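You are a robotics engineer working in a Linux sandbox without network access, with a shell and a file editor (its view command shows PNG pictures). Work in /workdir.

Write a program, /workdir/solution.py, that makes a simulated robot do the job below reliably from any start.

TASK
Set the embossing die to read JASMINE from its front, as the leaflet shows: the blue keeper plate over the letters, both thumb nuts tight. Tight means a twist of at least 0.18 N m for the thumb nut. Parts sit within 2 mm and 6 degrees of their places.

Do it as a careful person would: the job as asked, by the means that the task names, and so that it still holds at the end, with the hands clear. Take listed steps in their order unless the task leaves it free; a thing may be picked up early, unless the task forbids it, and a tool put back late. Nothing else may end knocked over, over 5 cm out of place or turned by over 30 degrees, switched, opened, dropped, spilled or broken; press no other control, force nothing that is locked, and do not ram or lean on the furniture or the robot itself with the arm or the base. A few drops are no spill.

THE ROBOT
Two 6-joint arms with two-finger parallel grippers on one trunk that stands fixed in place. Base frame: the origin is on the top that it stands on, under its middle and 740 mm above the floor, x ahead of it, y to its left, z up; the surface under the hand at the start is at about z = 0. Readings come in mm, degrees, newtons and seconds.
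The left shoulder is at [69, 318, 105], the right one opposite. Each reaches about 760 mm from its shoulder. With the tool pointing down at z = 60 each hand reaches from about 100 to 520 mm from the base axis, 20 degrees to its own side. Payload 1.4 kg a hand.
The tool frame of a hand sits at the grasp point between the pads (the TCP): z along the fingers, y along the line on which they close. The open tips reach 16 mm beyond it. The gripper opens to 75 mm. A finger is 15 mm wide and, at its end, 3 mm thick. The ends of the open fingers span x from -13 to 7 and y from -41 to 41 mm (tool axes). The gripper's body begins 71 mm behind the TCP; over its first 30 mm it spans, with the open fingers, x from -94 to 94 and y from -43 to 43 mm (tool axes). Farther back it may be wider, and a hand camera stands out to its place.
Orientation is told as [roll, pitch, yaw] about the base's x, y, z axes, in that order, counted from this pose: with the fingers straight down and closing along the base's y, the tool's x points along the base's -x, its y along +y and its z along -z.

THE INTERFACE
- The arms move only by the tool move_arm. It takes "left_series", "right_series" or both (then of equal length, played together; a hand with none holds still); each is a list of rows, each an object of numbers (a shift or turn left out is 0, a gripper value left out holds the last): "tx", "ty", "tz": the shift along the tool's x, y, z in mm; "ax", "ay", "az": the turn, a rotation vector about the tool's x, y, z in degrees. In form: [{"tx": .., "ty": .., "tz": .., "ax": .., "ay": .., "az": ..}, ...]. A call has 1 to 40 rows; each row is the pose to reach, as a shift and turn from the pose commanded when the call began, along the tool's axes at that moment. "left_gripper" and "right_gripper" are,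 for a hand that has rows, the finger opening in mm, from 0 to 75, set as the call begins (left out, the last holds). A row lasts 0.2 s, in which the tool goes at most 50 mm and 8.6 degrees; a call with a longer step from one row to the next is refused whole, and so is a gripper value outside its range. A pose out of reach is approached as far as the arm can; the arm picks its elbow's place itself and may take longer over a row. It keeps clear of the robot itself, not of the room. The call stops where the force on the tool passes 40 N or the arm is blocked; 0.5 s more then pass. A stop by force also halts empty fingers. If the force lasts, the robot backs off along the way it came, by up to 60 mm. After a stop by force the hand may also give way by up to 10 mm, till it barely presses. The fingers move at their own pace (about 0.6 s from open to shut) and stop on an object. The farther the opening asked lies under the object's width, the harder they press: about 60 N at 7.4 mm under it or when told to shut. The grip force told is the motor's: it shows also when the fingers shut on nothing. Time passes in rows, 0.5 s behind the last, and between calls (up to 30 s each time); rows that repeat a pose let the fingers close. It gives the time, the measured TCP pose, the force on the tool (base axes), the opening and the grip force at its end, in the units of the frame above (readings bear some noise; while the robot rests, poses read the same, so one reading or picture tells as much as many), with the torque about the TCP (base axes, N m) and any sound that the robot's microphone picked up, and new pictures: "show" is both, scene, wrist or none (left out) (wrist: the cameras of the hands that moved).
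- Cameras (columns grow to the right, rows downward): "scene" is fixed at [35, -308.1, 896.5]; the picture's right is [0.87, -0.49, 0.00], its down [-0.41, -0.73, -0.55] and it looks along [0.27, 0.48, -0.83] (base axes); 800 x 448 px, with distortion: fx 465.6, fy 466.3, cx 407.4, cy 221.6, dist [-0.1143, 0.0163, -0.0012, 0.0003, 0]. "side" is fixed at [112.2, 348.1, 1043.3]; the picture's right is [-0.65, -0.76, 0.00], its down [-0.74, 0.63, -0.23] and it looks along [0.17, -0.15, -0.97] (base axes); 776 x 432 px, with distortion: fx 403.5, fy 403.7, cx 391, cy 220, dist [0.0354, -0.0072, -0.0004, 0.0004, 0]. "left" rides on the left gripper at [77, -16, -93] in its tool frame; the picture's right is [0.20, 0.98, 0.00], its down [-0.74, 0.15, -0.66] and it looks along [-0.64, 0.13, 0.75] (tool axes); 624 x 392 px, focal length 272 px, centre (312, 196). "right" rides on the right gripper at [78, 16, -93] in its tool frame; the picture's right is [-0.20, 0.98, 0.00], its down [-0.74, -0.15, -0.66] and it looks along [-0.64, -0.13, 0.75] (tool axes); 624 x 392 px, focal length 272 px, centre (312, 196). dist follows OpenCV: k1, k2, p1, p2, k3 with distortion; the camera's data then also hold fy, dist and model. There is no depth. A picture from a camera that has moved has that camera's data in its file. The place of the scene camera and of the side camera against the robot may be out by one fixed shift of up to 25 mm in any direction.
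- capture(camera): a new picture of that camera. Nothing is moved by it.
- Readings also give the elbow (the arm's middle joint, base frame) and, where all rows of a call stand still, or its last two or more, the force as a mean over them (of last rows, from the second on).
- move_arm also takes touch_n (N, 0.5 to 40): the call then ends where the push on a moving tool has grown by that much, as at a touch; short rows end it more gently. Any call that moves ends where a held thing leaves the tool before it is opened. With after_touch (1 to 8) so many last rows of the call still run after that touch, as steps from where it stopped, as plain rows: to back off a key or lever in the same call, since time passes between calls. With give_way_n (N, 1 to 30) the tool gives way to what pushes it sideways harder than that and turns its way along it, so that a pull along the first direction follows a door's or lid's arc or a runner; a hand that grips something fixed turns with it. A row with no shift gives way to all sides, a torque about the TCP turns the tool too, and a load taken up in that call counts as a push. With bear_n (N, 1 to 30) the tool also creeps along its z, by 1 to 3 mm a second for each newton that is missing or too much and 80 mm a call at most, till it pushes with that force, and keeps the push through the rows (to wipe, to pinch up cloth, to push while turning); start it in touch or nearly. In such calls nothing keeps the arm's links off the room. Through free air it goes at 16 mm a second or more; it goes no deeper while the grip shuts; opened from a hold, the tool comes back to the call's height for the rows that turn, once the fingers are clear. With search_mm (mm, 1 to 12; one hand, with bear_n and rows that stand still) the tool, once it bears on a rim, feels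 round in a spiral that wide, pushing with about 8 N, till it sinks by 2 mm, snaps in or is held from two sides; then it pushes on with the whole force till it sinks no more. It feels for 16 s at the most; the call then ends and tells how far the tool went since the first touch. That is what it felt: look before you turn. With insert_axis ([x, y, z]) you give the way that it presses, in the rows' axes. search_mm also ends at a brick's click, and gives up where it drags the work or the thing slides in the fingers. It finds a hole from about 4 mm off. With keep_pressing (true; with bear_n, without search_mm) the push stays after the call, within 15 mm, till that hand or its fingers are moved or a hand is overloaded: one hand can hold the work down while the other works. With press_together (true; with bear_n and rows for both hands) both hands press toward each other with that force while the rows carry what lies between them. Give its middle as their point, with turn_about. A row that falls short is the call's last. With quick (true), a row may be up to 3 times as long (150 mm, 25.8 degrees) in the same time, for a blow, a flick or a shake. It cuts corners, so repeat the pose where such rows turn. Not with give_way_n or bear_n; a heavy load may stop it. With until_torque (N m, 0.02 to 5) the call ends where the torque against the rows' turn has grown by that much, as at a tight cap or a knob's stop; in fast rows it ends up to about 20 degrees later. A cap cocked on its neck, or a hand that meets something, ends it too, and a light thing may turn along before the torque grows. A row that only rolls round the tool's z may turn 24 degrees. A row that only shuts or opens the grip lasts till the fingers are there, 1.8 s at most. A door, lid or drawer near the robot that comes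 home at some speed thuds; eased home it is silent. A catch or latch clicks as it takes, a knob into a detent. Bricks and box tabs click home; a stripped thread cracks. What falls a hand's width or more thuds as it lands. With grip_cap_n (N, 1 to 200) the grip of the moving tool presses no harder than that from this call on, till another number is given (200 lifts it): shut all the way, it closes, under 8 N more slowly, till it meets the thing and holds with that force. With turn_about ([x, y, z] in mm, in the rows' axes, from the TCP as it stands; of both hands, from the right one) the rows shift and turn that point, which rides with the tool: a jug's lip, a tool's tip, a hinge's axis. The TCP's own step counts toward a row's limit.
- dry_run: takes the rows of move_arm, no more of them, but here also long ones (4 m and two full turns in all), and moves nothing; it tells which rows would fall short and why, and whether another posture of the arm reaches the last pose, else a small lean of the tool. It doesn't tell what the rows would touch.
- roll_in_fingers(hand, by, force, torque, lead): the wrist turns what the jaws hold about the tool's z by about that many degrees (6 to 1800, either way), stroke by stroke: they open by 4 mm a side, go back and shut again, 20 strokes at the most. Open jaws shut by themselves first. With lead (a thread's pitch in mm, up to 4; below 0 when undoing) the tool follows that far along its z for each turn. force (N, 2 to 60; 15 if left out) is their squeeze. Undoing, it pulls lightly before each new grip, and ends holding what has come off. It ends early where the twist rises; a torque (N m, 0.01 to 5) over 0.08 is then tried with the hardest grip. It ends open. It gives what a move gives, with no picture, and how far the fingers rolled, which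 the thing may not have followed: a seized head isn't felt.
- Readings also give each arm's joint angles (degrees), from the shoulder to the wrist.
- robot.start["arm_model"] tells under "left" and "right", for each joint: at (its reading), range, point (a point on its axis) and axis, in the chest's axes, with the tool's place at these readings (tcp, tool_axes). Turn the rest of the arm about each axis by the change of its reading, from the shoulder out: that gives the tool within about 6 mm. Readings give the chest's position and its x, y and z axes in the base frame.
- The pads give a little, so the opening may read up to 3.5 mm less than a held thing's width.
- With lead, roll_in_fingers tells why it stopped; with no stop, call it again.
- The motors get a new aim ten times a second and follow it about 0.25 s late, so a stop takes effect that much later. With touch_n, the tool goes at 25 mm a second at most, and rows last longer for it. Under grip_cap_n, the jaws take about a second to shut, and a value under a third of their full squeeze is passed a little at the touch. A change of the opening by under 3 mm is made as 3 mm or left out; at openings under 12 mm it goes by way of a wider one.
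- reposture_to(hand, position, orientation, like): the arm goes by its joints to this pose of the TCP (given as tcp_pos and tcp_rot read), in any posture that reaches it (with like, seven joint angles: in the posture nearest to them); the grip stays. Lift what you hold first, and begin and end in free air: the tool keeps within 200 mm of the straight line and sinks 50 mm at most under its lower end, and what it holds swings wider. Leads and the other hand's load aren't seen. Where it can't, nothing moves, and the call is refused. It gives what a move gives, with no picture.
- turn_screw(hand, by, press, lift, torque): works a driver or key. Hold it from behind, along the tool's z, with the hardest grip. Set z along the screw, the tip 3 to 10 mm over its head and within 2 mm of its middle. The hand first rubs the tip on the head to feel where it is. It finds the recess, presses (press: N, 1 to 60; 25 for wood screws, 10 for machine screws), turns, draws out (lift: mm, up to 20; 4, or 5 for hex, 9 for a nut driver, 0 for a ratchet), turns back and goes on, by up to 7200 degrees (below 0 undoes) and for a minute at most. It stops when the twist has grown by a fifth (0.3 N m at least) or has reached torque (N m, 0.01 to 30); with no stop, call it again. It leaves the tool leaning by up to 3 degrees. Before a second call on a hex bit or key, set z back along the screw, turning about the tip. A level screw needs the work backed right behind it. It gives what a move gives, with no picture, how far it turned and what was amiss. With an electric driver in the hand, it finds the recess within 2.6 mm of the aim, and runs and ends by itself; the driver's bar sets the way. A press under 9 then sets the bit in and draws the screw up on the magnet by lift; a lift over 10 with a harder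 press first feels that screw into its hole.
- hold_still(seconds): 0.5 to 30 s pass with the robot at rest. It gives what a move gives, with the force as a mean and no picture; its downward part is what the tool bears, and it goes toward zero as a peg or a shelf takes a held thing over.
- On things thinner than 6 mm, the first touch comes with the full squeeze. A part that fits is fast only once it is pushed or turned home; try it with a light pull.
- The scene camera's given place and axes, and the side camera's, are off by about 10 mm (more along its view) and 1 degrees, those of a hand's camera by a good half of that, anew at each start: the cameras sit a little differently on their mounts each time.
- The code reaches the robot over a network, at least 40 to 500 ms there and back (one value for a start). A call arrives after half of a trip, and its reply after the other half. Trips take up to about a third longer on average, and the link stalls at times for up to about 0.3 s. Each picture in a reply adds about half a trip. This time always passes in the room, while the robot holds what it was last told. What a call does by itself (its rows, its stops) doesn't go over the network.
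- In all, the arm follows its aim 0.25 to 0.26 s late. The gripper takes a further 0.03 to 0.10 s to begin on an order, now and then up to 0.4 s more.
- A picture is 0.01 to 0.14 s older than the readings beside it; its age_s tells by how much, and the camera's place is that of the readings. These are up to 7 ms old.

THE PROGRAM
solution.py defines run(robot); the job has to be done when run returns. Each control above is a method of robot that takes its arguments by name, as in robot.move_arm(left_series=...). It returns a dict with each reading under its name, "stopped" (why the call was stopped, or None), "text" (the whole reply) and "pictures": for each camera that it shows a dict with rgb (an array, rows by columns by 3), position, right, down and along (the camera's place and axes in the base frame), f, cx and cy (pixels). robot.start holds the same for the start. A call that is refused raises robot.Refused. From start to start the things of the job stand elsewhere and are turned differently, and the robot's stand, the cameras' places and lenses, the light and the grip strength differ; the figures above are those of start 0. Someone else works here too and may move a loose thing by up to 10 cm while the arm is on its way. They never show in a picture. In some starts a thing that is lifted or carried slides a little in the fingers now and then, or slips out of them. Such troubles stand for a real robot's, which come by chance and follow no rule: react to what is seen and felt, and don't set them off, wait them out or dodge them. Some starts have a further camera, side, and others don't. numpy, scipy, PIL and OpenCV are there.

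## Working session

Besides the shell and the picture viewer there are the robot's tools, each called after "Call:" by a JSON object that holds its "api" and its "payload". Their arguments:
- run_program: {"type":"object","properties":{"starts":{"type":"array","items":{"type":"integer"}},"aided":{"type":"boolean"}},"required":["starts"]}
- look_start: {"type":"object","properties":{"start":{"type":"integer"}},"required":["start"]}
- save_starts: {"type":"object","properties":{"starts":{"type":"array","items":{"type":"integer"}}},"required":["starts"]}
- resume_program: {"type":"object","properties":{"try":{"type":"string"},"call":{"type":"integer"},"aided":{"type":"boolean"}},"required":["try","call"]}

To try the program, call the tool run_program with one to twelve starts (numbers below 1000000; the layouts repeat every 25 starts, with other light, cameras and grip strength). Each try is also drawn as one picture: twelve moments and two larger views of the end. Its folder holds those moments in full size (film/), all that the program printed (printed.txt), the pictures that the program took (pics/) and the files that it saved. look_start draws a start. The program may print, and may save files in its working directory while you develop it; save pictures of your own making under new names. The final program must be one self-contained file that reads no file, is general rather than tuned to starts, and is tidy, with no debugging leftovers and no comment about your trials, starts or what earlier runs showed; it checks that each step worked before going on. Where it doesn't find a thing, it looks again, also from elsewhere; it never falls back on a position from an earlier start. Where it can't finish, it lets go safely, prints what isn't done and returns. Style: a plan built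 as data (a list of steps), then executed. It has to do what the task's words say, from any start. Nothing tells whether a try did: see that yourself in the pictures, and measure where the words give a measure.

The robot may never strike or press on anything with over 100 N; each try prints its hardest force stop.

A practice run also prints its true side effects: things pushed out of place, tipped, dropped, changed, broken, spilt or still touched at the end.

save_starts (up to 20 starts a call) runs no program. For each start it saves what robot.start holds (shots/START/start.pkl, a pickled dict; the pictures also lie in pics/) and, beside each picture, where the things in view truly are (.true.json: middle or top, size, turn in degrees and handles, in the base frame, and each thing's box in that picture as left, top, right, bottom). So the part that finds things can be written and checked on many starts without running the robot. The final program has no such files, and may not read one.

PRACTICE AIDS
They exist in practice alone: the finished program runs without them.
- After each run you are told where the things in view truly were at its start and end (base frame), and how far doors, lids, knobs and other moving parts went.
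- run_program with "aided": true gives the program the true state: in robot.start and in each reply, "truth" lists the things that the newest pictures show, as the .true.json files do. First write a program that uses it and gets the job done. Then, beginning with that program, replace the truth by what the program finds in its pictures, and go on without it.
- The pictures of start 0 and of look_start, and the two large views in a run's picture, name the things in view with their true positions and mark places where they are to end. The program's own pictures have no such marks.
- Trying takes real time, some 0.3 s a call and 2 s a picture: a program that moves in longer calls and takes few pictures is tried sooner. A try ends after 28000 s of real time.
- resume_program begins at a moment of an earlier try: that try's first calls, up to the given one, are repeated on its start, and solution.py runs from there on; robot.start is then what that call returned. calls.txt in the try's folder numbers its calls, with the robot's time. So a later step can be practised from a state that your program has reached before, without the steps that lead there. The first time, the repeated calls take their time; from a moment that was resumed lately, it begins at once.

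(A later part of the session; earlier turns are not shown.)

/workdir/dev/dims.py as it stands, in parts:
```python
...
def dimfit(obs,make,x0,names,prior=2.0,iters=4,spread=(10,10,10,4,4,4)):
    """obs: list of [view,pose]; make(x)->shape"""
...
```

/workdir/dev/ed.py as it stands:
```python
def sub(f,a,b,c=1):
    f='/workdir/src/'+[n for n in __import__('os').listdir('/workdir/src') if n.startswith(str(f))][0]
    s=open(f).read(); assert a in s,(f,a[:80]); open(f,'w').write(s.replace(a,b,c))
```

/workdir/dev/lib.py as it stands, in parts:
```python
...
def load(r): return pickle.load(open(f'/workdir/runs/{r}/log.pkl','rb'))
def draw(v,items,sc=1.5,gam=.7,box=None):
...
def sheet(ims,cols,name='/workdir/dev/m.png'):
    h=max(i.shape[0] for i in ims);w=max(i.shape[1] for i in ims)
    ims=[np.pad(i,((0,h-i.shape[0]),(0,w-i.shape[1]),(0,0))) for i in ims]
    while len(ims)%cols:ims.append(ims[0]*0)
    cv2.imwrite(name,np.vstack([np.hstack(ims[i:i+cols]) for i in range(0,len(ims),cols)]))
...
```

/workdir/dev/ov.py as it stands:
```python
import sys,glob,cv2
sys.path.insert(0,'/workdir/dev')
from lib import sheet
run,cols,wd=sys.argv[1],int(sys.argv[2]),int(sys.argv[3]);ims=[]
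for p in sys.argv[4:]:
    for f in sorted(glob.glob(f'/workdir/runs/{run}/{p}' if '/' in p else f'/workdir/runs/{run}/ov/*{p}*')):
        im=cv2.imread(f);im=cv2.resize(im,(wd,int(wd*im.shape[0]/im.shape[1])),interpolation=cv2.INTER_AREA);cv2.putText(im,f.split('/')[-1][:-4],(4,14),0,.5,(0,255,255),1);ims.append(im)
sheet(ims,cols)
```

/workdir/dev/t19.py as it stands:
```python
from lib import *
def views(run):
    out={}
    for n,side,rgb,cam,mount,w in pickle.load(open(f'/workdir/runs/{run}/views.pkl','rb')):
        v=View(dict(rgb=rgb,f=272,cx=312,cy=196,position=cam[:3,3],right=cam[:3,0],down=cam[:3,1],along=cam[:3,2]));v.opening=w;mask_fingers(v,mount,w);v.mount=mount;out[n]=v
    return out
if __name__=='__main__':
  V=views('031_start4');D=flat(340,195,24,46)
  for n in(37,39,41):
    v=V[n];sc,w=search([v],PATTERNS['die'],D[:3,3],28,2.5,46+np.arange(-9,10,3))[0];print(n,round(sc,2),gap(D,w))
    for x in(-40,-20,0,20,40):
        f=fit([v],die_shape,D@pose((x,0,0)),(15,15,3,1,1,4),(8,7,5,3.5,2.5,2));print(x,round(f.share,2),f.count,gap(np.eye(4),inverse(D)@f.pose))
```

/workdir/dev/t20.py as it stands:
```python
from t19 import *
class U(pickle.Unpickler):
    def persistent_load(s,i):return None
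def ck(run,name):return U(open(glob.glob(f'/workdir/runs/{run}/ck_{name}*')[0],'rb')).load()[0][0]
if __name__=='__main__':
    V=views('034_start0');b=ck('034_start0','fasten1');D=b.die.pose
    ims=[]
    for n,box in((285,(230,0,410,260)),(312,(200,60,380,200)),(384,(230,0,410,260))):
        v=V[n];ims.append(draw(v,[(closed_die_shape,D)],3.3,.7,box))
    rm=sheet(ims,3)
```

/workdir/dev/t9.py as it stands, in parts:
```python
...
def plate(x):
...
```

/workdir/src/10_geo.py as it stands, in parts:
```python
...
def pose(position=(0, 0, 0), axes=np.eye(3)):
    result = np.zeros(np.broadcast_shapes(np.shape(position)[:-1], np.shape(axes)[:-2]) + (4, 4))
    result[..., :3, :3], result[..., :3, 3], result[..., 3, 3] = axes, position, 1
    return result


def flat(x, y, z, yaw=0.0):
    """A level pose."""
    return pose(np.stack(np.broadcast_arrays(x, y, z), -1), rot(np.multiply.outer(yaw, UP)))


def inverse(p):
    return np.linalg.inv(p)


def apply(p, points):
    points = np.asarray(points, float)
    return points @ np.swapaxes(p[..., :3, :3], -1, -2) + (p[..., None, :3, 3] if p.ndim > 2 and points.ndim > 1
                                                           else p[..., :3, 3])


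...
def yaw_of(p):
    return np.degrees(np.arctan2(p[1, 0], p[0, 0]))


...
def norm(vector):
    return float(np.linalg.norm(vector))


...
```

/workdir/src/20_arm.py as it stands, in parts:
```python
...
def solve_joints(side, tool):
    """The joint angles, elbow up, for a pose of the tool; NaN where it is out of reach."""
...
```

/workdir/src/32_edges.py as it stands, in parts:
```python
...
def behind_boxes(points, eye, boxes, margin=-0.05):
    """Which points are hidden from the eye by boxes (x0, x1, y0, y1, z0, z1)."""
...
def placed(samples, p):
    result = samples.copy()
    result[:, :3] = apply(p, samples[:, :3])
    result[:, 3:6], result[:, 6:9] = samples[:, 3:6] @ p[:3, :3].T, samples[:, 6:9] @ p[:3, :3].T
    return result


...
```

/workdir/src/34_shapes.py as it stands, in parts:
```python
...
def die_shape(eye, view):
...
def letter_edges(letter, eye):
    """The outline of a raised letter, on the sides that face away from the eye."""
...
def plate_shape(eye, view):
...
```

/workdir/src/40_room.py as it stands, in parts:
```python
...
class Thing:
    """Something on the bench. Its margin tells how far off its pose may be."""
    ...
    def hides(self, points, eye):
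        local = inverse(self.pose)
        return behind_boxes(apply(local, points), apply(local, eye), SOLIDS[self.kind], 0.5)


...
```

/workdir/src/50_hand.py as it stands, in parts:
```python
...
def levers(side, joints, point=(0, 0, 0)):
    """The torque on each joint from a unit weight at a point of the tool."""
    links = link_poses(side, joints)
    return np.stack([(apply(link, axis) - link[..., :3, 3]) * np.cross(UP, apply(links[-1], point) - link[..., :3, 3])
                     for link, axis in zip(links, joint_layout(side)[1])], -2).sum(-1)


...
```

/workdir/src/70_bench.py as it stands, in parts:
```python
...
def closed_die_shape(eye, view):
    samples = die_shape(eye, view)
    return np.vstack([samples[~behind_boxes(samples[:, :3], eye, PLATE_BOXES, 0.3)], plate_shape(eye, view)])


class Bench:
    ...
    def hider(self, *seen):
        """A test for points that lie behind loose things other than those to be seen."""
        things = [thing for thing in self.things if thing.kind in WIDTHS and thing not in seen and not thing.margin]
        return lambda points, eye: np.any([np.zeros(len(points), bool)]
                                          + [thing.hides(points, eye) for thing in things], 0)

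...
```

View /workdir/dev/m.png

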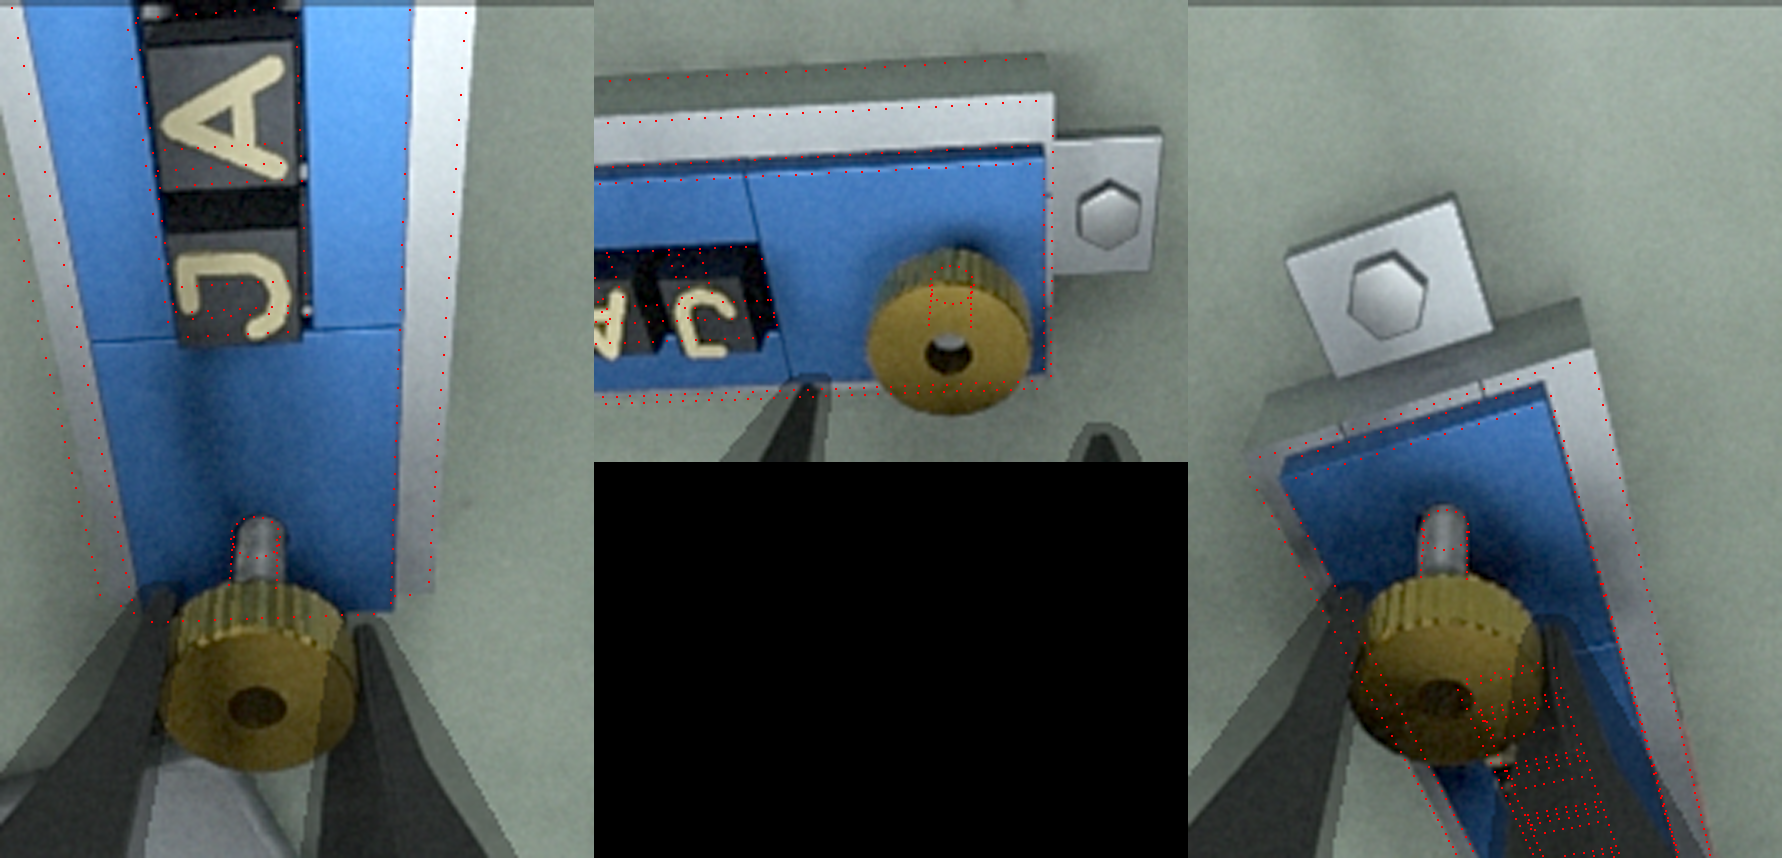

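```bash
cd /workdir; rm -f dev/m.png; python3 dev/ov.py 034_start3 2 780 0089_spot 0097_again 0119_again 0156_again; cd dev; cat > t21.py <<'E'
from t20 import *
LOG,STATE=load('034_start3')
for n,side,cmd,rd,anch,mf,f,tq,w in STATE:
    if side=='right' and (88<n<101 or 148<n<161):
        print(n,'cmd',cmd[:3,3],'read',rd[:3,3],'d',gap(cmd,rd),'tip',apply(rd,TIP),f,round(w,1))
E
python3 t21.py
```

```text
89 cmd [626.13  61.54  64.87] read [626.6  63.4  77.1] d [ 0.47  1.86 12.23  0.82 -0.48  0.05] tip [639.67  71.28  71.34] [0.2 1.  1.3] 22.2
90 cmd [623.09  63.3   30.7 ] read [628.3  66.3  58.6] d [ 5.21  3.   27.9   1.68 -2.78  0.23] tip [641.65  74.23  53.62] [-2.3 -1.3  2.7] 22.0
91 cmd [625.82  63.53  40.85] read [630.   66.2  59.7] d [ 4.18  2.67 18.85  1.66 -2.39 -0.28] tip [643.42  74.07  54.83] [0.3 0.2 0.8] 22.0
92 cmd [622.77  60.9   25.94] read [629.4  66.7  58.7] d [ 6.63  5.8  32.76  2.67 -4.46  0.3 ] tip [642.74  74.71  53.83] [-2.5 -2.6  2.5] 22.0
93 cmd [622.77  60.9   25.94] read [629.7  65.9  58.8] d [ 6.93  5.   32.86  2.67 -4.46  0.2 ] tip [643.06  73.89  53.93] [-1.1 -0.6  2.1] 22.0
94 cmd [621.85  61.85  26.32] read [629.1  66.9  58.2] d [ 7.25  5.05 31.88  2.52 -4.25  0.57] tip [642.48  74.86  53.36] [-2.7 -1.3  3.4] 22.0
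95 cmd [625.69  62.94  39.89] read [630.   65.1  59.3] d [ 4.31  2.16 19.41  1.78 -2.91 -0.25] tip [643.47  72.92  54.48] [-1.8 -1.5  2.4] 22.0
96 cmd [622.36  61.02  24.52] read [629.9  65.7  58.5] d [ 7.54  4.68 33.98  2.75 -4.64 -0.2 ] tip [643.3   73.53  53.49] [-1.  -1.6  3.1] 22.0
97 cmd [622.36  61.02  24.52] read [630.1  65.3  58.5] d [ 7.74  4.28 33.98  2.75 -4.64 -0.3 ] tip [643.52  73.11  53.49] [-1.  -0.8  2.2] 22.0
98 cmd [625.6   60.74   5.82] read [636.   68.4  57.4] d [10.4   7.66 51.58  3.85 -6.55 -0.33] tip [649.4   76.21  52.37] [-0.5  0.   3.7] 22.0
99 cmd [636.72  67.05   5.64] read [646.1  74.6  57.3] d [ 9.38  7.55 51.66  4.09 -6.31 -0.43] tip [659.49  82.41  52.24] [-4.4 -2.2  5.3] 22.0
100 cmd [636.72  67.05   5.64] read [643.5  72.5  47. ] d [ 6.78  5.45 41.36  2.82 -4.87 -0.34] tip [656.75  80.21  41.43] [-3.2 -1.7  4.2] 0.0
149 cmd [634.41  75.97  60.94] read [635.4  76.4  71.1] d [ 0.99  0.43 10.16  0.75 -0.31  0.19] tip [649.6   81.94  65.31] [ 0.4 -0.7  0.6] 22.0
150 cmd [633.64  74.77  28.82] read [634.9  75.3  37.6] d [ 1.26  0.53  8.78  0.25 -0.4   0.53] tip [649.16  80.63  31.75] [ 0.9  1.  -0.7] 22.0
151 cmd [636.32  74.91  39.15] read [636.2  75.1  39. ] d [-0.12  0.19 -0.15 -0.05 -0.12  0.  ] tip [650.52  80.34  33.23] [ 3.2  2.7 -0.8] 22.0
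152 cmd [636.32  74.91  39.15] read [636.3  74.9  38.5] d [-0.02 -0.01 -0.65 -0.09 -0.02  0.  ] tip [650.61  80.14  32.71] [ 0.6  0.4 -0.4] 22.0
153 cmd [635.77  78.65  47.03] read [636.   76.5  41.3] d [ 0.23 -2.15 -5.73 -0.11  0.5  -0.07] tip [650.32  81.72  35.49] [ 2.2  2.5 -1.3] 22.0
154 cmd [635.85  76.61  40.87] read [634.4  77.6  40.1] d [-1.45  0.99 -0.77  0.06  0.17  0.2 ] tip [648.68  82.9   34.28] [-3.3 -3.5  0.2] 22.0
155 cmd [637.45  75.05  41.34] read [637.9  75.9  40.7] d [ 0.45  0.85 -0.64 -0.01  0.02  0.11] tip [652.24  81.12  34.94] [-0.6 -1.7  0.2] 22.0
156 cmd [637.45  75.05  41.34] read [637.9  75.9  40.8] d [ 0.45  0.85 -0.54 -0.01  0.02  0.11] tip [652.24  81.12  35.04] [-0.9 -0.6  0. ] 22.0
157 cmd [637.89  73.82   7.85] read [641.   77.2  35.2] d [ 3.11  3.38 27.35  1.84 -3.09 -0.48] tip [655.25  82.31  29.15] [-6.2 -4.4  3.9] 22.0
158 cmd [649.94  77.91   7.26] read [651.   84.6  35.2] d [ 1.06  6.69 27.94  1.98 -2.85 -0.16] tip [665.2  89.8  29.1] [-5.7 -2.4  3.6] 22.0
159 cmd [649.94  77.91   7.26] read [662.4  90.3  73.4] d [12.46 12.39 66.14  6.71 -9.58 -0.87] tip [677.26  95.74  69.44] [-0.3  0.2  3.4] 9.0
160 cmd [638.08  79.93 227.58] read [637.9  79.9 181.4] d [ -0.18  -0.03 -46.18  -3.62   4.72   0.3 ] tip [652.41  85.34 176.33] [ 1.7 -0.8 -3.9] 7.7
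```

View /workdir/dev/m.png

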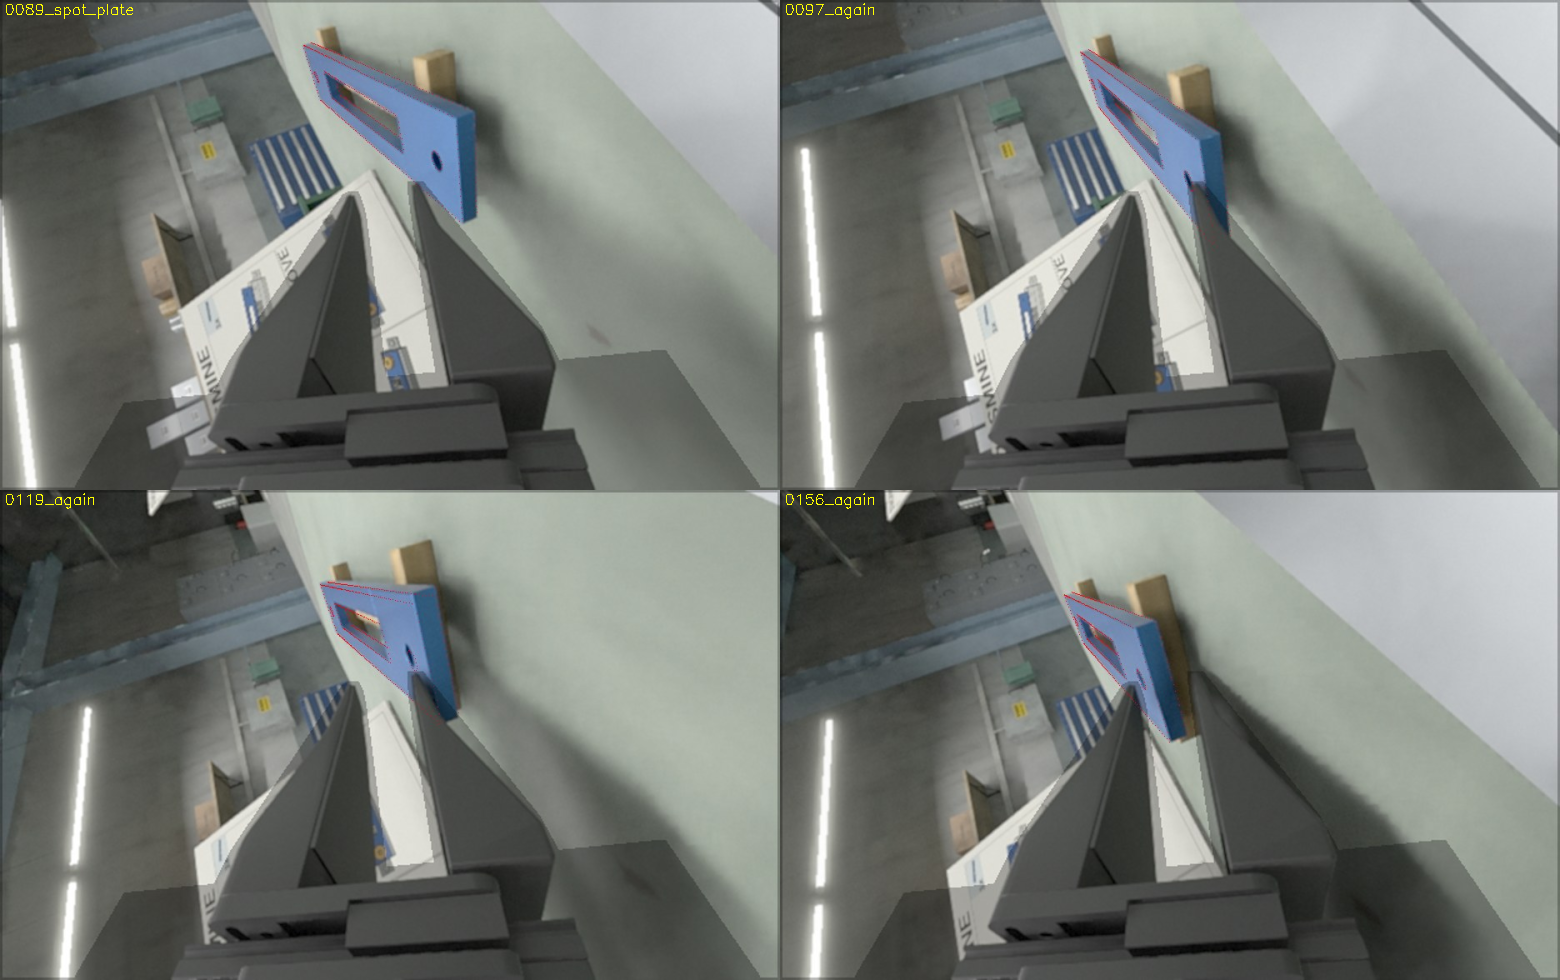

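```bash
cd /workdir/dev; cat > t21.py <<'E'
from t20 import *
def show(run,a,b,side_):
    LOG,STATE=load(run)
    for n,side,cmd,rd,anch,mf,f,tq,w in STATE:
        if side==side_ and a<n<b:
            qc,qr=solve_joints(side,cmd),solve_joints(side,rd)
            ff=levers(side,qr,(0,0,16))/STIFFNESS
            print(n,'read',rd[:3,3],'q-cmd',qr-qc,'resid(3N)',qr-qc-3*ff,'' if n!=a+1 else ff)
show('034_start3',343,350,'right');show('034_start3',357,367,'right');show('034_start3',373,383,'right');show('034_start0',223,233,'right');show('034_start0',243,253,'right')
E
python3 t21.py
```

```text
344 read [514.7 -79.4 100. ] q-cmd [ 0.1   1.62  0.01  0.77 -0.53 -0.08] resid(3N) [ 0.1   0.56 -0.7  -0.58 -0.39 -0.03] [ 0.    0.35  0.24  0.45 -0.05 -0.01]
345 read [517.6 -28.1 106.3] q-cmd [-0.07 -0.29  1.02 -0.02 -0.24 -0.29] resid(3N) [-0.07 -1.41  0.32 -1.41 -0.05 -0.24] 
346 read [518.8 -29.9  87.8] q-cmd [-0.03  1.12  0.17  0.87 -0.14 -0.04] resid(3N) [-0.03  0.   -0.54 -0.52  0.03  0.02] 
347 read [518.7 -28.8  89.6] q-cmd [-0.06  0.53  0.24  0.64 -0.2  -0.15] resid(3N) [-0.06 -0.58 -0.47 -0.75 -0.01 -0.09] 
348 read [514.9 -30.2  83.4] q-cmd [-0.03  0.57  0.02  0.87 -0.02 -0.01] resid(3N) [-0.03 -0.54 -0.68 -0.42  0.18  0.03] 
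349 read [517.3 -29.   76.3] q-cmd [-0.06  0.46  1.01  0.32 -0.38 -0.22] resid(3N) [-0.06 -0.65  0.3  -1.04 -0.2  -0.17] 
358 read [518.2 -29.3 106.1] q-cmd [-0.21  0.09  0.38  0.44 -0.67 -0.68] resid(3N) [-0.21 -1.02 -0.34 -1.03 -0.46 -0.63] [ 0.    0.37  0.24  0.49 -0.07 -0.02]
359 read [517.5 -28.9  86.6] q-cmd [-0.14  1.42  0.03  1.12 -0.53 -0.3 ] resid(3N) [-0.14  0.31 -0.69 -0.34 -0.32 -0.25] 
360 read [518.1 -29.9  85.6] q-cmd [-0.02  0.81  0.58  0.56 -0.14  0.05] resid(3N) [-0.02 -0.3  -0.14 -0.89  0.08  0.1 ] 
361 read [515.6 -31.6  83.3] q-cmd [-0.13  0.82  0.33  0.68 -0.34 -0.07] resid(3N) [-0.13 -0.29 -0.39 -0.7  -0.12 -0.02] 
362 read [517.4 -31.1  83.1] q-cmd [-0.14  0.71  1.23  0.25 -0.39 -0.25] resid(3N) [-0.14 -0.4   0.51 -1.18 -0.17 -0.2 ] 
363 read [515.1 -30.1  87.1] q-cmd [-0.11  0.51  0.49  0.73 -0.41 -0.12] resid(3N) [-0.11 -0.6  -0.23 -0.67 -0.2  -0.07] 
364 read [519.7 -29.9  89.8] q-cmd [-0.12  1.08 -0.77  1.37 -0.23 -0.19] resid(3N) [-0.12 -0.04 -1.49 -0.09 -0.01 -0.14] 
365 read [513.7 -30.7  77.8] q-cmd [-0.04  1.17  0.08  0.84 -0.3  -0.27] resid(3N) [-0.04  0.07 -0.63 -0.5  -0.08 -0.23] 
366 read [518.4 -30.1  73.9] q-cmd [-0.05  0.98  0.63  0.44 -0.21 -0.3 ] resid(3N) [-0.05 -0.13 -0.09 -1.    0.02 -0.25] 
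374 read [517.2 -30.9 105.1] q-cmd [-0.35 -0.03  0.85  0.51 -0.86 -0.33] resid(3N) [-0.35 -1.15  0.12 -1.02 -0.63 -0.27] [ 0.    0.37  0.24  0.51 -0.08 -0.02]
375 read [517.4 -30.8  81.3] q-cmd [-0.17  1.14  0.87  0.5  -0.37  0.17] resid(3N) [-0.17  0.03  0.14 -1.01 -0.1   0.22] 
376 read [518.3 -30.6  88.8] q-cmd [-0.1   0.55  0.51  0.65 -0.36 -0.33] resid(3N) [-0.1  -0.56 -0.23 -0.9  -0.11 -0.27] 
377 read [515.2 -31.   80.7] q-cmd [-0.05  0.93  0.35  0.58 -0.25 -0.34] resid(3N) [-0.05 -0.18 -0.37 -0.87  0.   -0.29] 
378 read [517.8 -29.7  87.8] q-cmd [ 0.06  0.78  0.29  0.83 -0.2  -0.23] resid(3N) [ 0.06 -0.34 -0.44 -0.71  0.05 -0.18] 
379 read [515.4 -32.7  82.6] q-cmd [-0.06  0.82  0.26  0.86 -0.28 -0.21] resid(3N) [-0.06 -0.29 -0.46 -0.59 -0.03 -0.16] 
380 read [517.4 -30.6  86.9] q-cmd [-0.04  0.58  0.82  0.57 -0.28 -0.12] resid(3N) [-0.04 -0.54  0.09 -0.97 -0.03 -0.07] 
381 read [515.5 -30.1  85.3] q-cmd [ 0.1   0.83 -0.13  1.05 -0.16 -0.12] resid(3N) [ 0.1  -0.28 -0.86 -0.42  0.1  -0.08] 
382 read [518.2 -30.4  73.8] q-cmd [-0.03  1.12  0.51  0.62 -0.2  -0.22] resid(3N) [-0.03  0.   -0.22 -0.89  0.05 -0.17] 
224 read [312.1 127.1  97.3] q-cmd [-0.25  1.4   0.01  0.93 -0.24 -0.34] resid(3N) [-0.25  0.37 -0.65 -0.04 -0.53 -0.34] [0.   0.34 0.22 0.32 0.1  0.  ]
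225 read [312.  127.5  77. ] q-cmd [-0.16  1.55  0.48  0.52 -0.17 -0.16] resid(3N) [-0.16  0.51 -0.18 -0.44 -0.46 -0.16] 
226 read [312.1 127.3  80.4] q-cmd [-0.02  0.78  0.32  0.64  0.1  -0.04] resid(3N) [-0.02 -0.25 -0.34 -0.33 -0.2  -0.04] 
227 read [310.2 125.1  79.7] q-cmd [ 0.02  0.52  0.43  0.83  0.03 -0.04] resid(3N) [ 0.02 -0.5  -0.23 -0.09 -0.27 -0.04] 
228 read [310.9 126.8  79.6] q-cmd [0.1  0.99 0.06 1.1  0.2  0.07] resid(3N) [ 0.1  -0.04 -0.6   0.17 -0.09  0.07] 
229 read [312.7 126.   79.5] q-cmd [-0.02  0.56  0.59  0.37  0.14  0.19] resid(3N) [-0.02 -0.47 -0.07 -0.6  -0.15  0.19] 
230 read [311.4 126.2  82. ] q-cmd [0.06 0.39 0.62 0.71 0.35 0.04] resid(3N) [ 0.06 -0.65 -0.04 -0.26  0.07  0.04] 
231 read [311.7 125.8  75.9] q-cmd [0.04 0.82 0.46 0.69 0.32 0.08] resid(3N) [ 0.04 -0.22 -0.2  -0.22  0.03  0.09] 
232 read [312.1 127.9  71.8] q-cmd [ 0.08  0.6   0.34  0.58  0.27 -0.08] resid(3N) [ 0.08 -0.43 -0.32 -0.4  -0.01 -0.09] 
244 read [312.1 127.   95.5] q-cmd [-0.12  1.72 -0.2   1.19  0.09 -0.45] resid(3N) [-0.12  0.68 -0.87  0.12 -0.23 -0.45] [0.   0.34 0.22 0.36 0.11 0.  ]
245 read [312.5 128.6  83.2] q-cmd [ 0.04  1.5  -0.76  1.42  0.44 -0.21] resid(3N) [ 0.04  0.46 -1.44  0.31  0.1  -0.21] 
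246 read [310.3 126.5  82.3] q-cmd [0.2  0.35 0.58 0.86 0.35 0.1 ] resid(3N) [ 0.2  -0.68 -0.1  -0.22  0.02  0.09] 
247 read [313.3 126.   77.7] q-cmd [0.1  0.67 0.26 0.71 0.29 0.03] resid(3N) [ 0.1  -0.37 -0.41 -0.34 -0.04  0.03] 
248 read [312.6 127.3  80. ] q-cmd [-0.01  0.79  0.39  0.57  0.22 -0.08] resid(3N) [-0.01 -0.24 -0.29 -0.52 -0.11 -0.08] 
249 read [310.3 124.5  78.9] q-cmd [ 0.09  0.53  0.6   0.71  0.39 -0.03] resid(3N) [ 0.09 -0.5  -0.07 -0.32  0.06 -0.03] 
250 read [312.6 128.2  81.1] q-cmd [ 0.09  1.07 -0.34  1.06  0.36 -0.08] resid(3N) [ 0.09  0.03 -1.01 -0.03  0.03 -0.09] 
251 read [309.8 122.6  75.8] q-cmd [0.08 0.5  1.02 0.53 0.27 0.03] resid(3N) [ 0.08 -0.52  0.35 -0.48 -0.07  0.04] 
252 read [313.4 126.9  71.3] q-cmd [-0.11  0.48  0.66  0.35  0.24  0.07] resid(3N) [-0.11 -0.55 -0.02 -0.75 -0.09  0.06] 
```

```bash
cd /workdir/dev; cat > t22.py <<'E'
from t20 import *
import re,collections
def settles(run):
    LOG,STATE=load(run);T={n:r['t'] for n,_,_,r in LOG if 't' in r};out=[]
    kinds={n:(nm,kw) for n,nm,kw,r in LOG}
    prev={}
    for n,side,cmd,rd,anch,mf,f,tq,w in STATE:
        if n in T and n-1 in T and cmd is not None and side in prev and kinds[n][0]=='move_arm' and not kinds[n][1]:
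            qc,qr=solve_joints(side,cmd),solve_joints(side,rd)
            if 2.85<T[n]-T[n-1]<3.7 and norm(gap(prev[side],rd)[:3])<12:
                out.append((n,side,round(w),qr-qc,levers(side,qr,(0,0,16))/STIFFNESS,gap(cmd,rd),T[n]-T[n-1]))
        prev[side]=rd
    return out
for run in('034_start0','034_start3'):
    G=collections.defaultdict(list)
    for n,side,w,d,ff,g,dt in settles(run):
        k='block' if w in(17,18) else 'plate' if w in(47,48) else 'nut' if w in (28,) else 'free'
        G[k,side].append(np.r_[d,ff,g[:3]])
    for k,a in sorted(G.items()):
        a=np.array(a);print(run,k,len(a),'med',np.median(a[:,:6],0),'mad',1.48*np.median(abs(a[:,:6]-np.median(a[:,:6],0)),0),'ff',np.median(a[:,7:10],0),'xyz mad',1.48*np.median(abs(a[:,12:]-np.median(a[:,12:],0)),0))
E
python3 t22.py
```

```text
034_start0 ('block', 'left') 30 med [ 0.03  0.09  0.25 -0.08 -0.03 -0.01] mad [0.07 0.16 0.22 0.18 0.09 0.14] ff [ 0.2   0.17 -0.01] xyz mad [0.85 0.65 0.5 ]
034_start0 ('free', 'left') 31 med [ 0.01  0.02  0.15  0.04  0.02 -0.13] mad [0.08 0.12 0.16 0.24 0.06 0.17] ff [0.23 0.18 0.1 ] xyz mad [0.56 0.38 0.56]
034_start0 ('free', 'right') 2 med [ 0.07  0.02  0.19 -0.02  0.09  0.  ] mad [0.03 0.15 0.29 0.35 0.05 0.19] ff [0.3  0.19 0.1 ] xyz mad [0.18 0.23 0.11]
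034_start0 ('nut', 'left') 24 med [-0.02  0.04  0.08  0.19  0.12 -0.06] mad [0.15 0.27 0.38 0.43 0.2  0.19] ff [0.17 0.18 0.03] xyz mad [0.45 1.15 2.02]
034_start0 ('plate', 'left') 6 med [ 0.11 -0.08  0.27 -0.05  0.12  0.02] mad [0.07 0.2  0.36 0.23 0.07 0.13] ff [0.32 0.19 0.09] xyz mad [0.35 0.55 2.66]
034_start0 ('plate', 'right') 24 med [ 0.04  0.57  0.58  0.67  0.12 -0.01] mad [0.06 0.32 0.4  0.22 0.16 0.09] ff [0.35 0.22 0.34] xyz mad [1.09 0.93 1.34]
034_start3 ('block', 'right') 37 med [-0.03  0.2   0.29  0.2  -0.16 -0.07] mad [0.07 0.2  0.44 0.37 0.11 0.12] ff [0.37 0.23 0.42] xyz mad [0.75 0.5  2.49]
034_start3 ('free', 'right') 46 med [-0.01 -0.22 -0.27 -0.03  0.12 -0.11] mad [0.08 0.38 0.51 0.4  0.31 0.22] ff [0.37 0.23 0.46] xyz mad [2.35 1.31 4.66]
034_start3 ('plate', 'left') 2 med [ 0.04 -0.13  0.22  0.01 -0.06  0.05] mad [0.08 0.3  0.82 0.54 0.04 0.03] ff [0.4  0.25 0.55] xyz mad [0.63 0.99 1.16]
034_start3 ('plate', 'right') 86 med [-0.07  0.52  0.75  0.52 -0.25 -0.26] mad [0.06 0.28 0.42 0.29 0.11 0.14] ff [0.37 0.24 0.48] xyz mad [0.73 0.52 2.96]
```

```bash
cd /workdir/dev; cat ed.py
python3 - <<'E'
from ed import sub
sub(70,'''def closed_die_shape(eye, view):
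    samples = die_shape(eye, view)
    return np.vstack([samples[~behind_boxes(samples[:, :3], eye, PLATE_BOXES, 0.3)], plate_shape(eye, view)])
''','''def filled_die_shape(parts):
    """The shape of the die with these blocks, and perhaps the plate, on their seats."""
    blocks = [part for part in parts if part.kind == "block"]

    def shape(eye, view):
        samples = die_shape(eye, view)
        if len(parts) > len(blocks):
            samples = np.vstack([samples[~behind_boxes(samples[:, :3], eye, PLATE_BOXES, 0.3)], plate_shape(eye, view)])
        for block in blocks:
            samples = samples[~Thing("block", block.seat).hides(samples[:, :3], eye)]
        return np.vstack([samples] + [placed(letter_edges(block.letter, eye - block.seat[:3, 3]), block.seat)
                                      for block in blocks])
    return shape
''')
sub(70,'''        plates = [plate for plate in self.all("plate") if plate.seat is not None]
        found = fit([view], closed_die_shape if plates else die_shape, self.die.pose, (3, 3, 2, 0.6, 0.6, 0.6),
                    (10, 7, 5, 3.5, 2.5, 2), self.hider(*plates))
''','''        parts = [part for part in self.things if part.seat is not None and part.kind != "nut"]
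        found = fit([view], filled_die_shape(parts), self.die.pose, (3, 3, 2, 0.6, 0.6, 0.6),
                    (10, 7, 5, 3.5, 2.5, 2), self.hider(*parts))
''')
E
cat > t23.py <<'E'
from t20 import *
import re
def dieviews(run):
    return [(int(m[1]),m[2]) for m in re.finditer(r'^\[(\d+)\|\d+s\] die (\w)',open(f'/workdir/runs/{run}/out.txt').read(),re.M)]
def state(run,n):
    c=max((int(f.split('_')[-1][:-4]),f) for f in glob.glob(f'/workdir/runs/{run}/ck_*') if int(f.split('_')[-1][:-4])<n)[1]
    return U(open(c,'rb')).load()[0]
if __name__=='__main__':
  for run,lo,hi in(('034_start0',60,460),('034_start3',170,430)):
    V=views(run);print(run)
    for n,s in dieviews(run):
        if not lo<n<hi:continue
        b,step=state(run,n);v=V[n];h=b.hands[s=='r'];tool=v.camera@inverse(v.mount);D=b.die.pose
        parts=[p for p in b.things if p.seat is not None and p.kind!='nut']
        k='block' if 'set' in step else 'plate' if 'plate' in step else 'nut'
        hold={'block':flat(0,0,0),'plate':0,'nut':0}
        # approximate held part as a hider
        H=[]
        if k=='plate':H=[Thing('plate',flat(*apply(tool,TIP)-(0,0,4),yaw_of(D)))]
        elif k=='block':H=[Thing('block',flat(*apply(tool,TIP)-(0,0,15),yaw_of(D)),1)]
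        else:H=[Thing('nut',flat(*apply(tool,TIP)-(0,0,7),yaw_of(tool)))] if v.opening<35 else [Thing('nut',D@flat(x,0,z)) for x in STUDS for z in(8,16)]
        hid=lambda P,e:np.any([t.hides(P,e) for t in H],0)
        out=[]
        pt=D@pose(apply(inverse(D),apply(tool,TIP))*(1,0,0)+(0,0,0 if k=='block' else 26))
        for sp,noise in(((3,3,2,.6,.6,.6),.5),((2,2,1.2,.35,.35,.35),2.)):
            f=fit([v],filled_die_shape(parts),D,sp,(10,7,5,3.5,2.5,2),hid,noise)
            g=gap(np.eye(4),inverse(pt)@f.pose@inverse(D)@pt);out.append(f'{g} {f.share:.2f} {f.count}')
        print(n,k,len(parts),*out)
E
python3 t23.py | awk 'NR%2==0 || !/block/'
```

```text
def sub(f,a,b,c=1):
    f='/workdir/src/'+[n for n in __import__('os').listdir('/workdir/src') if n.startswith(str(f))][0]
    s=open(f).read(); assert a in s,(f,a[:80]); open(f,'w').write(s.replace(a,b,c))
034_start0
65 block 0 [-0.16  0.73 -0.13 -0.25 -0.43 -0.03] 0.84 188 [-0.32  0.73  0.11 -0.02 -0.15 -0.01] 0.81 181
72 block 0 [-0.03  0.14 -0.65 -0.15 -0.37 -0.05] 0.87 197 [-0.22  0.11 -0.29 -0.03 -0.17 -0.04] 0.84 188
91 block 1 [ 0.03  0.12 -0.43 -0.06 -0.18  0.  ] 0.81 185 [-0.05  0.11 -0.29 -0.01 -0.07  0.01] 0.83 188
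97 block 1 [ 0.38 -0.1  -0.3  -0.23 -0.37 -0.1 ] 0.83 192 [ 0.26 -0.1  -0.27 -0.02 -0.11 -0.06] 0.82 185
116 block 2 [ 0.44 -0.04 -0.1   0.25 -0.11 -0.11] 0.75 167 [ 0.39 -0.04 -0.01  0.04 -0.04 -0.08] 0.75 162
134 block 3 [ 0.05  0.6   0.19 -0.14 -0.06  0.02] 0.72 157 [ 0.06  0.6   0.16 -0.01 -0.04  0.03] 0.74 161
139 block 3 [-0.47  0.55  0.01 -0.2   0.01  0.07] 0.73 161 [-0.44  0.54 -0.04 -0.02 -0.    0.07] 0.72 159
158 block 4 [ 0.01  0.55  0.5  -0.07  0.03  0.16] 0.81 188 [ 0.12  0.55  0.33 -0.01  0.    0.12] 0.81 189
181 block 5 [-0.15  0.54  0.32  0.04  0.12  0.08] 0.89 198 [-0.08  0.53  0.23  0.01  0.03  0.05] 0.88 196
196 block 6 [ 0.53  0.24  1.06 -0.31 -0.11  0.02] 0.88 199 [ 0.73  0.25  0.59 -0.03 -0.03 -0.01] 0.84 188
204 block 6 [ 0.24  0.16  0.68 -0.38 -0.27  0.08] 0.83 192 [ 0.29  0.15  0.33 -0.04 -0.04  0.06] 0.79 182
223 plate 7 [ 1.2   0.06 -0.14  1.02 -0.31  0.24] 0.82 161 [ 0.68  0.42 -0.62  0.05 -0.02  0.01] 0.77 152
243 plate 7 [ 1.59  0.42 -0.31  1.18 -0.39  0.15] 0.84 166 [ 0.96  0.86 -0.86  0.06 -0.05 -0.06] 0.76 150
280 nut 8 [-1.1  -1.08 -2.43 -0.21  0.31  0.16] 0.67 162 [-0.75 -1.32 -0.9  -0.04 -0.09  0.06] 0.70 170
285 nut 8 [-0.9  -0.85 -3.59  0.   -0.42 -0.01] 0.63 136 [-0.46 -1.39 -0.95 -0.01 -0.09  0.09] 0.65 139
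294 nut 8 [-0.09 -1.27 -2.67  0.23  0.39  0.21] 0.71 154 [ 0.22 -1.43 -0.88 -0.03 -0.07  0.09] 0.70 160
299 nut 8 [ 0.14 -1.24 -2.74 -0.04 -0.46 -0.14] 0.63 132 [ 0.49 -1.8  -0.66 -0.01 -0.04  0.12] 0.66 139
302 nut 8 [-0.28 -1.14 -1.63 -0.39  0.22  0.23] 0.62 130 [-0.05 -1.46 -0.71 -0.02 -0.06  0.16] 0.64 135
312 nut 8 [-0.37 -0.9   1.01 -2.62  0.01  0.18] 0.74 483 [ 0.69 -0.9  -0.43 -0.21 -0.1   0.04] 0.59 387
329 nut 8 [ 1.21 -1.87 -0.7   2.93 -0.31  0.1 ] 0.54 147 [ 0.68 -0.75  0.07 -0.07  0.02  0.02] 0.64 176
345 nut 8 [ 1.98  1.01 -2.52 -3.2  -0.28  0.21] 0.75 201 [ 0.65 -0.2   0.05 -0.03  0.02  0.18] 0.47 122
361 nut 8 [ 0.9  -1.47 -0.07  3.44 -0.06  0.16] 0.67 157 [ 0.58 -0.27 -0.02 -0.08  0.02  0.08] 0.66 158
379 nut 8 [-2.91  0.25 -0.01  0.08  0.04  0.33] 0.59 181 [-0.5   0.13  0.2   0.02 -0.04  0.12] 0.64 201
384 nut 8 [-0.95 -0.17  0.64 -0.86  0.02  0.14] 0.65 173 [-1.14 -0.42  0.15 -0.04 -0.04  0.07] 0.50 111
387 nut 8 [-0.53  0.08  0.65 -1.07  0.07  0.07] 0.65 168 [-0.75 -0.28  0.22 -0.03 -0.03  0.08] 0.56 122
390 nut 8 [-0.94  0.51  0.41 -0.95  0.18  0.16] 0.66 178 [-1.09  0.13  0.14 -0.04 -0.03  0.06] 0.51 113
398 nut 8 [ 0.39  0.02  2.02 -1.67 -0.67 -0.44] 0.75 320 [ 0.64  0.07  0.08 -0.1  -0.05 -0.13] 0.55 234
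415 nut 8 [-0.14  1.62  0.49  2.09 -0.05 -0.18] 0.59 229 [-0.38  1.38 -1.29 -0.04 -0.08 -0.19] 0.62 242
431 nut 8 [ 0.17  1.29  1.44  2.09 -0.11 -0.19] 0.61 233 [-0.11  0.89 -0.62 -0.09 -0.11 -0.19] 0.65 251
446 nut 8 [-0.02  0.79  1.57  2.3  -0.12 -0.21] 0.59 227 [-0.31  0.42 -0.69 -0.08 -0.1  -0.2 ] 0.64 247
453 nut 8 [ 0.41 -0.24  2.5  -1.88 -0.61 -0.14] 0.72 285 [ 0.25  0.26  0.18 -0.23 -0.03 -0.02] 0.59 256
034_start3
183 block 0 [-0.57 -1.32  2.25  0.4  -0.24 -0.05] 0.55 136 [ 0.2  -1.48  1.31 -0.01 -0.1   0.1 ] 0.46 113
189 block 0 [-0.18 -2.    0.49  0.28 -0.51  0.01] 0.51 129 [ 0.88 -1.75  0.77  0.02 -0.07 -0.1 ] 0.67 164
211 block 1 [ 1.55 -1.05  0.31 -0.12 -0.35  0.16] 0.59 149 [ 1.19 -0.99  0.45 -0.01 -0.03  0.05] 0.58 147
228 block 2 [-1.06 -1.03  0.37  0.01  0.16 -0.13] 0.72 187 [-0.7  -1.07  0.06 -0.01  0.01 -0.02] 0.71 185
247 block 3 [ 0.58 -1.02  0.29 -0.28  0.06 -0.13] 0.78 221 [ 0.63 -1.04  0.25 -0.03  0.01 -0.07] 0.78 221
255 block 3 [ 0.59  0.17 -0.18 -0.09 -0.27  0.08] 0.66 183 [ 0.35  0.25  0.01 -0.02 -0.03  0.02] 0.70 194
270 block 4 [-0.07 -0.09 -0.08 -0.36 -0.13  0.05] 0.78 220 [-0.18 -0.09  0.02 -0.03 -0.02  0.02] 0.78 219
278 block 4 [-0.39  0.43 -0.17 -0.07 -0.24  0.11] 0.65 170 [-0.52  0.44 -0.12 -0.01 -0.05  0.06] 0.64 169
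294 block 5 [-0.5  -0.9   0.3  -0.46  0.01 -0.13] 0.78 169 [-0.39 -0.93  0.18 -0.02 -0.   -0.03] 0.77 167
317 block 6 [-0.17 -0.47  0.59 -0.46 -0.32 -0.08] 0.86 171 [ 0.03 -0.51  0.32 -0.06 -0.01 -0.05] 0.82 163
324 block 6 [-0.12 -0.44 -0.31 -0.51 -0.78  0.1 ] 0.84 151 [-0.29 -0.44 -0.18 -0.02 -0.08 -0.01] 0.80 146
344 plate 7 [ 0.41  1.46  1.74 -1.01 -0.09  0.2 ] 0.84 203 [ 1.23  1.25  0.93 -0.07 -0.06  0.1 ] 0.74 179
357 plate 7 [ 1.17  0.06  1.79 -1.06  0.13  0.19] 0.84 199 [ 1.97 -0.11  0.9  -0.08 -0.02  0.03] 0.76 179
373 plate 7 [ 1.21 -0.54  2.01 -1.05  0.1   0.15] 0.84 201 [ 2.15 -0.72  1.04 -0.05 -0.01  0.03] 0.75 180
408 plate 7 [ 1.37 -0.04  1.74 -1.06  0.03  0.03] 0.81 200 [ 2.14 -0.26  0.91 -0.07  0.   -0.04] 0.72 176
420 plate 7 [ 1.08  0.11  1.83 -0.97  0.09  0.18] 0.83 199 [ 1.84 -0.05  0.98 -0.07 -0.02  0.05] 0.76 183
```

```bash
cd /workdir/dev; cat > t24.py <<'E'
from t23 import *
import lib
from dims import dimfit
run='034_start0';V=views(run);obs=[]
b,_=state(run,453);parts=[p for p in b.things if p.seat is not None and p.kind!='nut']
for n in (280,285,299,312,329,345,361,379,384,398,415,431,446,453):
    b,step=state(run,n);v=V[n]
    # blank out brass
    m=cv2.dilate((v.map('brass')>.4).astype(np.uint8),np.ones((9,9),np.uint8));v.clear=v.clear*(1-m)
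    obs.append([v,b.die.pose,(3,3,2,.6,.6,.6)])
def make(x):
    def shape(eye,view):
        lib.PLATE_TOP,lib.PLATE_HALF,lib.LETTER_TOP,lib.DIE_HALF,lib.WINDOW_HALF=x[0],(x[1],x[2]),x[3],(x[4],x[5]),(x[6],x[7])
        lib.PLATE_BOXES=[(-x[1],x[1],-x[2],-x[7],0,x[0]),(-x[1],x[1],x[7],x[2],0,x[0]),(-x[1],-x[6],-11,11,0,x[0]),(x[6],x[1],-11,11,0,x[0])]
        return lib.filled_die_shape(parts)(eye,view)
    return shape
x=dimfit(obs,make,[8,124,24,28.85,126,32,69.9,10.3],'ptop plen pw letter dlen dw wl ww'.split(),iters=6)
for o in obs:print(gap(b.die.pose,o[1]))
sheet([draw(obs[k][0],[(make(x),obs[k][1])],3,.7,box) for k,box in((3,(100,60,380,200)),(9,(150,40,430,180)),(4,(220,60,500,200)),(10,(150,40,430,180)))],2)
E
rm -f m.png; python3 t24.py
```

```text
0 0.64 {'ptop': 8.06, 'plen': 123.81, 'pw': 23.59, 'letter': 29.57, 'dlen': 125.98, 'dw': 31.91, 'wl': 69.65, 'ww': 10.24}
1 0.71 {'ptop': 8.34, 'plen': 123.48, 'pw': 23.37, 'letter': 30.34, 'dlen': 126.09, 'dw': 31.83, 'wl': 69.52, 'ww': 10.24}
2 0.77 {'ptop': 8.45, 'plen': 123.33, 'pw': 23.3, 'letter': 30.51, 'dlen': 126.29, 'dw': 31.81, 'wl': 69.46, 'ww': 10.28}
3 0.76 {'ptop': 8.55, 'plen': 123.29, 'pw': 23.25, 'letter': 30.6, 'dlen': 126.4, 'dw': 31.78, 'wl': 69.45, 'ww': 10.31}
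4 0.76 {'ptop': 8.56, 'plen': 123.28, 'pw': 23.25, 'letter': 30.62, 'dlen': 126.48, 'dw': 31.79, 'wl': 69.44, 'ww': 10.32}
5 0.77 {'ptop': 8.57, 'plen': 123.29, 'pw': 23.25, 'letter': 30.63, 'dlen': 126.55, 'dw': 31.8, 'wl': 69.45, 'ww': 10.32}
sd [0.05 0.08 0.02 0.06 0.08 0.02 0.05 0.02]
[-0.9   0.19  0.21 -0.19  0.45  0.06]
[-0.99 -0.14  0.45 -0.29  0.94  0.02]
[-1.34 -1.25  0.87 -0.48  0.59  0.02]
[-1.15  0.88  0.16  0.08  0.14  0.1 ]
[ 0.36 -1.37  2.18 -0.72 -4.28  0.13]
[ 0.34 -2.27 -0.94 -0.17  3.4   0.15]
[ 0.05 -1.83 -0.54 -0.18  0.81  0.06]
[-0.3  -0.3   1.53 -0.06  0.14  0.24]
[-0.89 -2.08  2.07  0.13  1.3   0.18]
[ 0.55 -0.91 -0.06 -0.93 -0.1  -0.65]
[ 1.97  0.02 -1.26 -0.16  0.59 -0.21]
[ 1.65 -0.37 -0.4  -0.29  0.83 -0.22]
[ 1.29 -0.13 -0.33 -0.18  0.46 -0.27]
[ 0.25 -0.78 -0.31 -0.79  0.09 -0.36]
```

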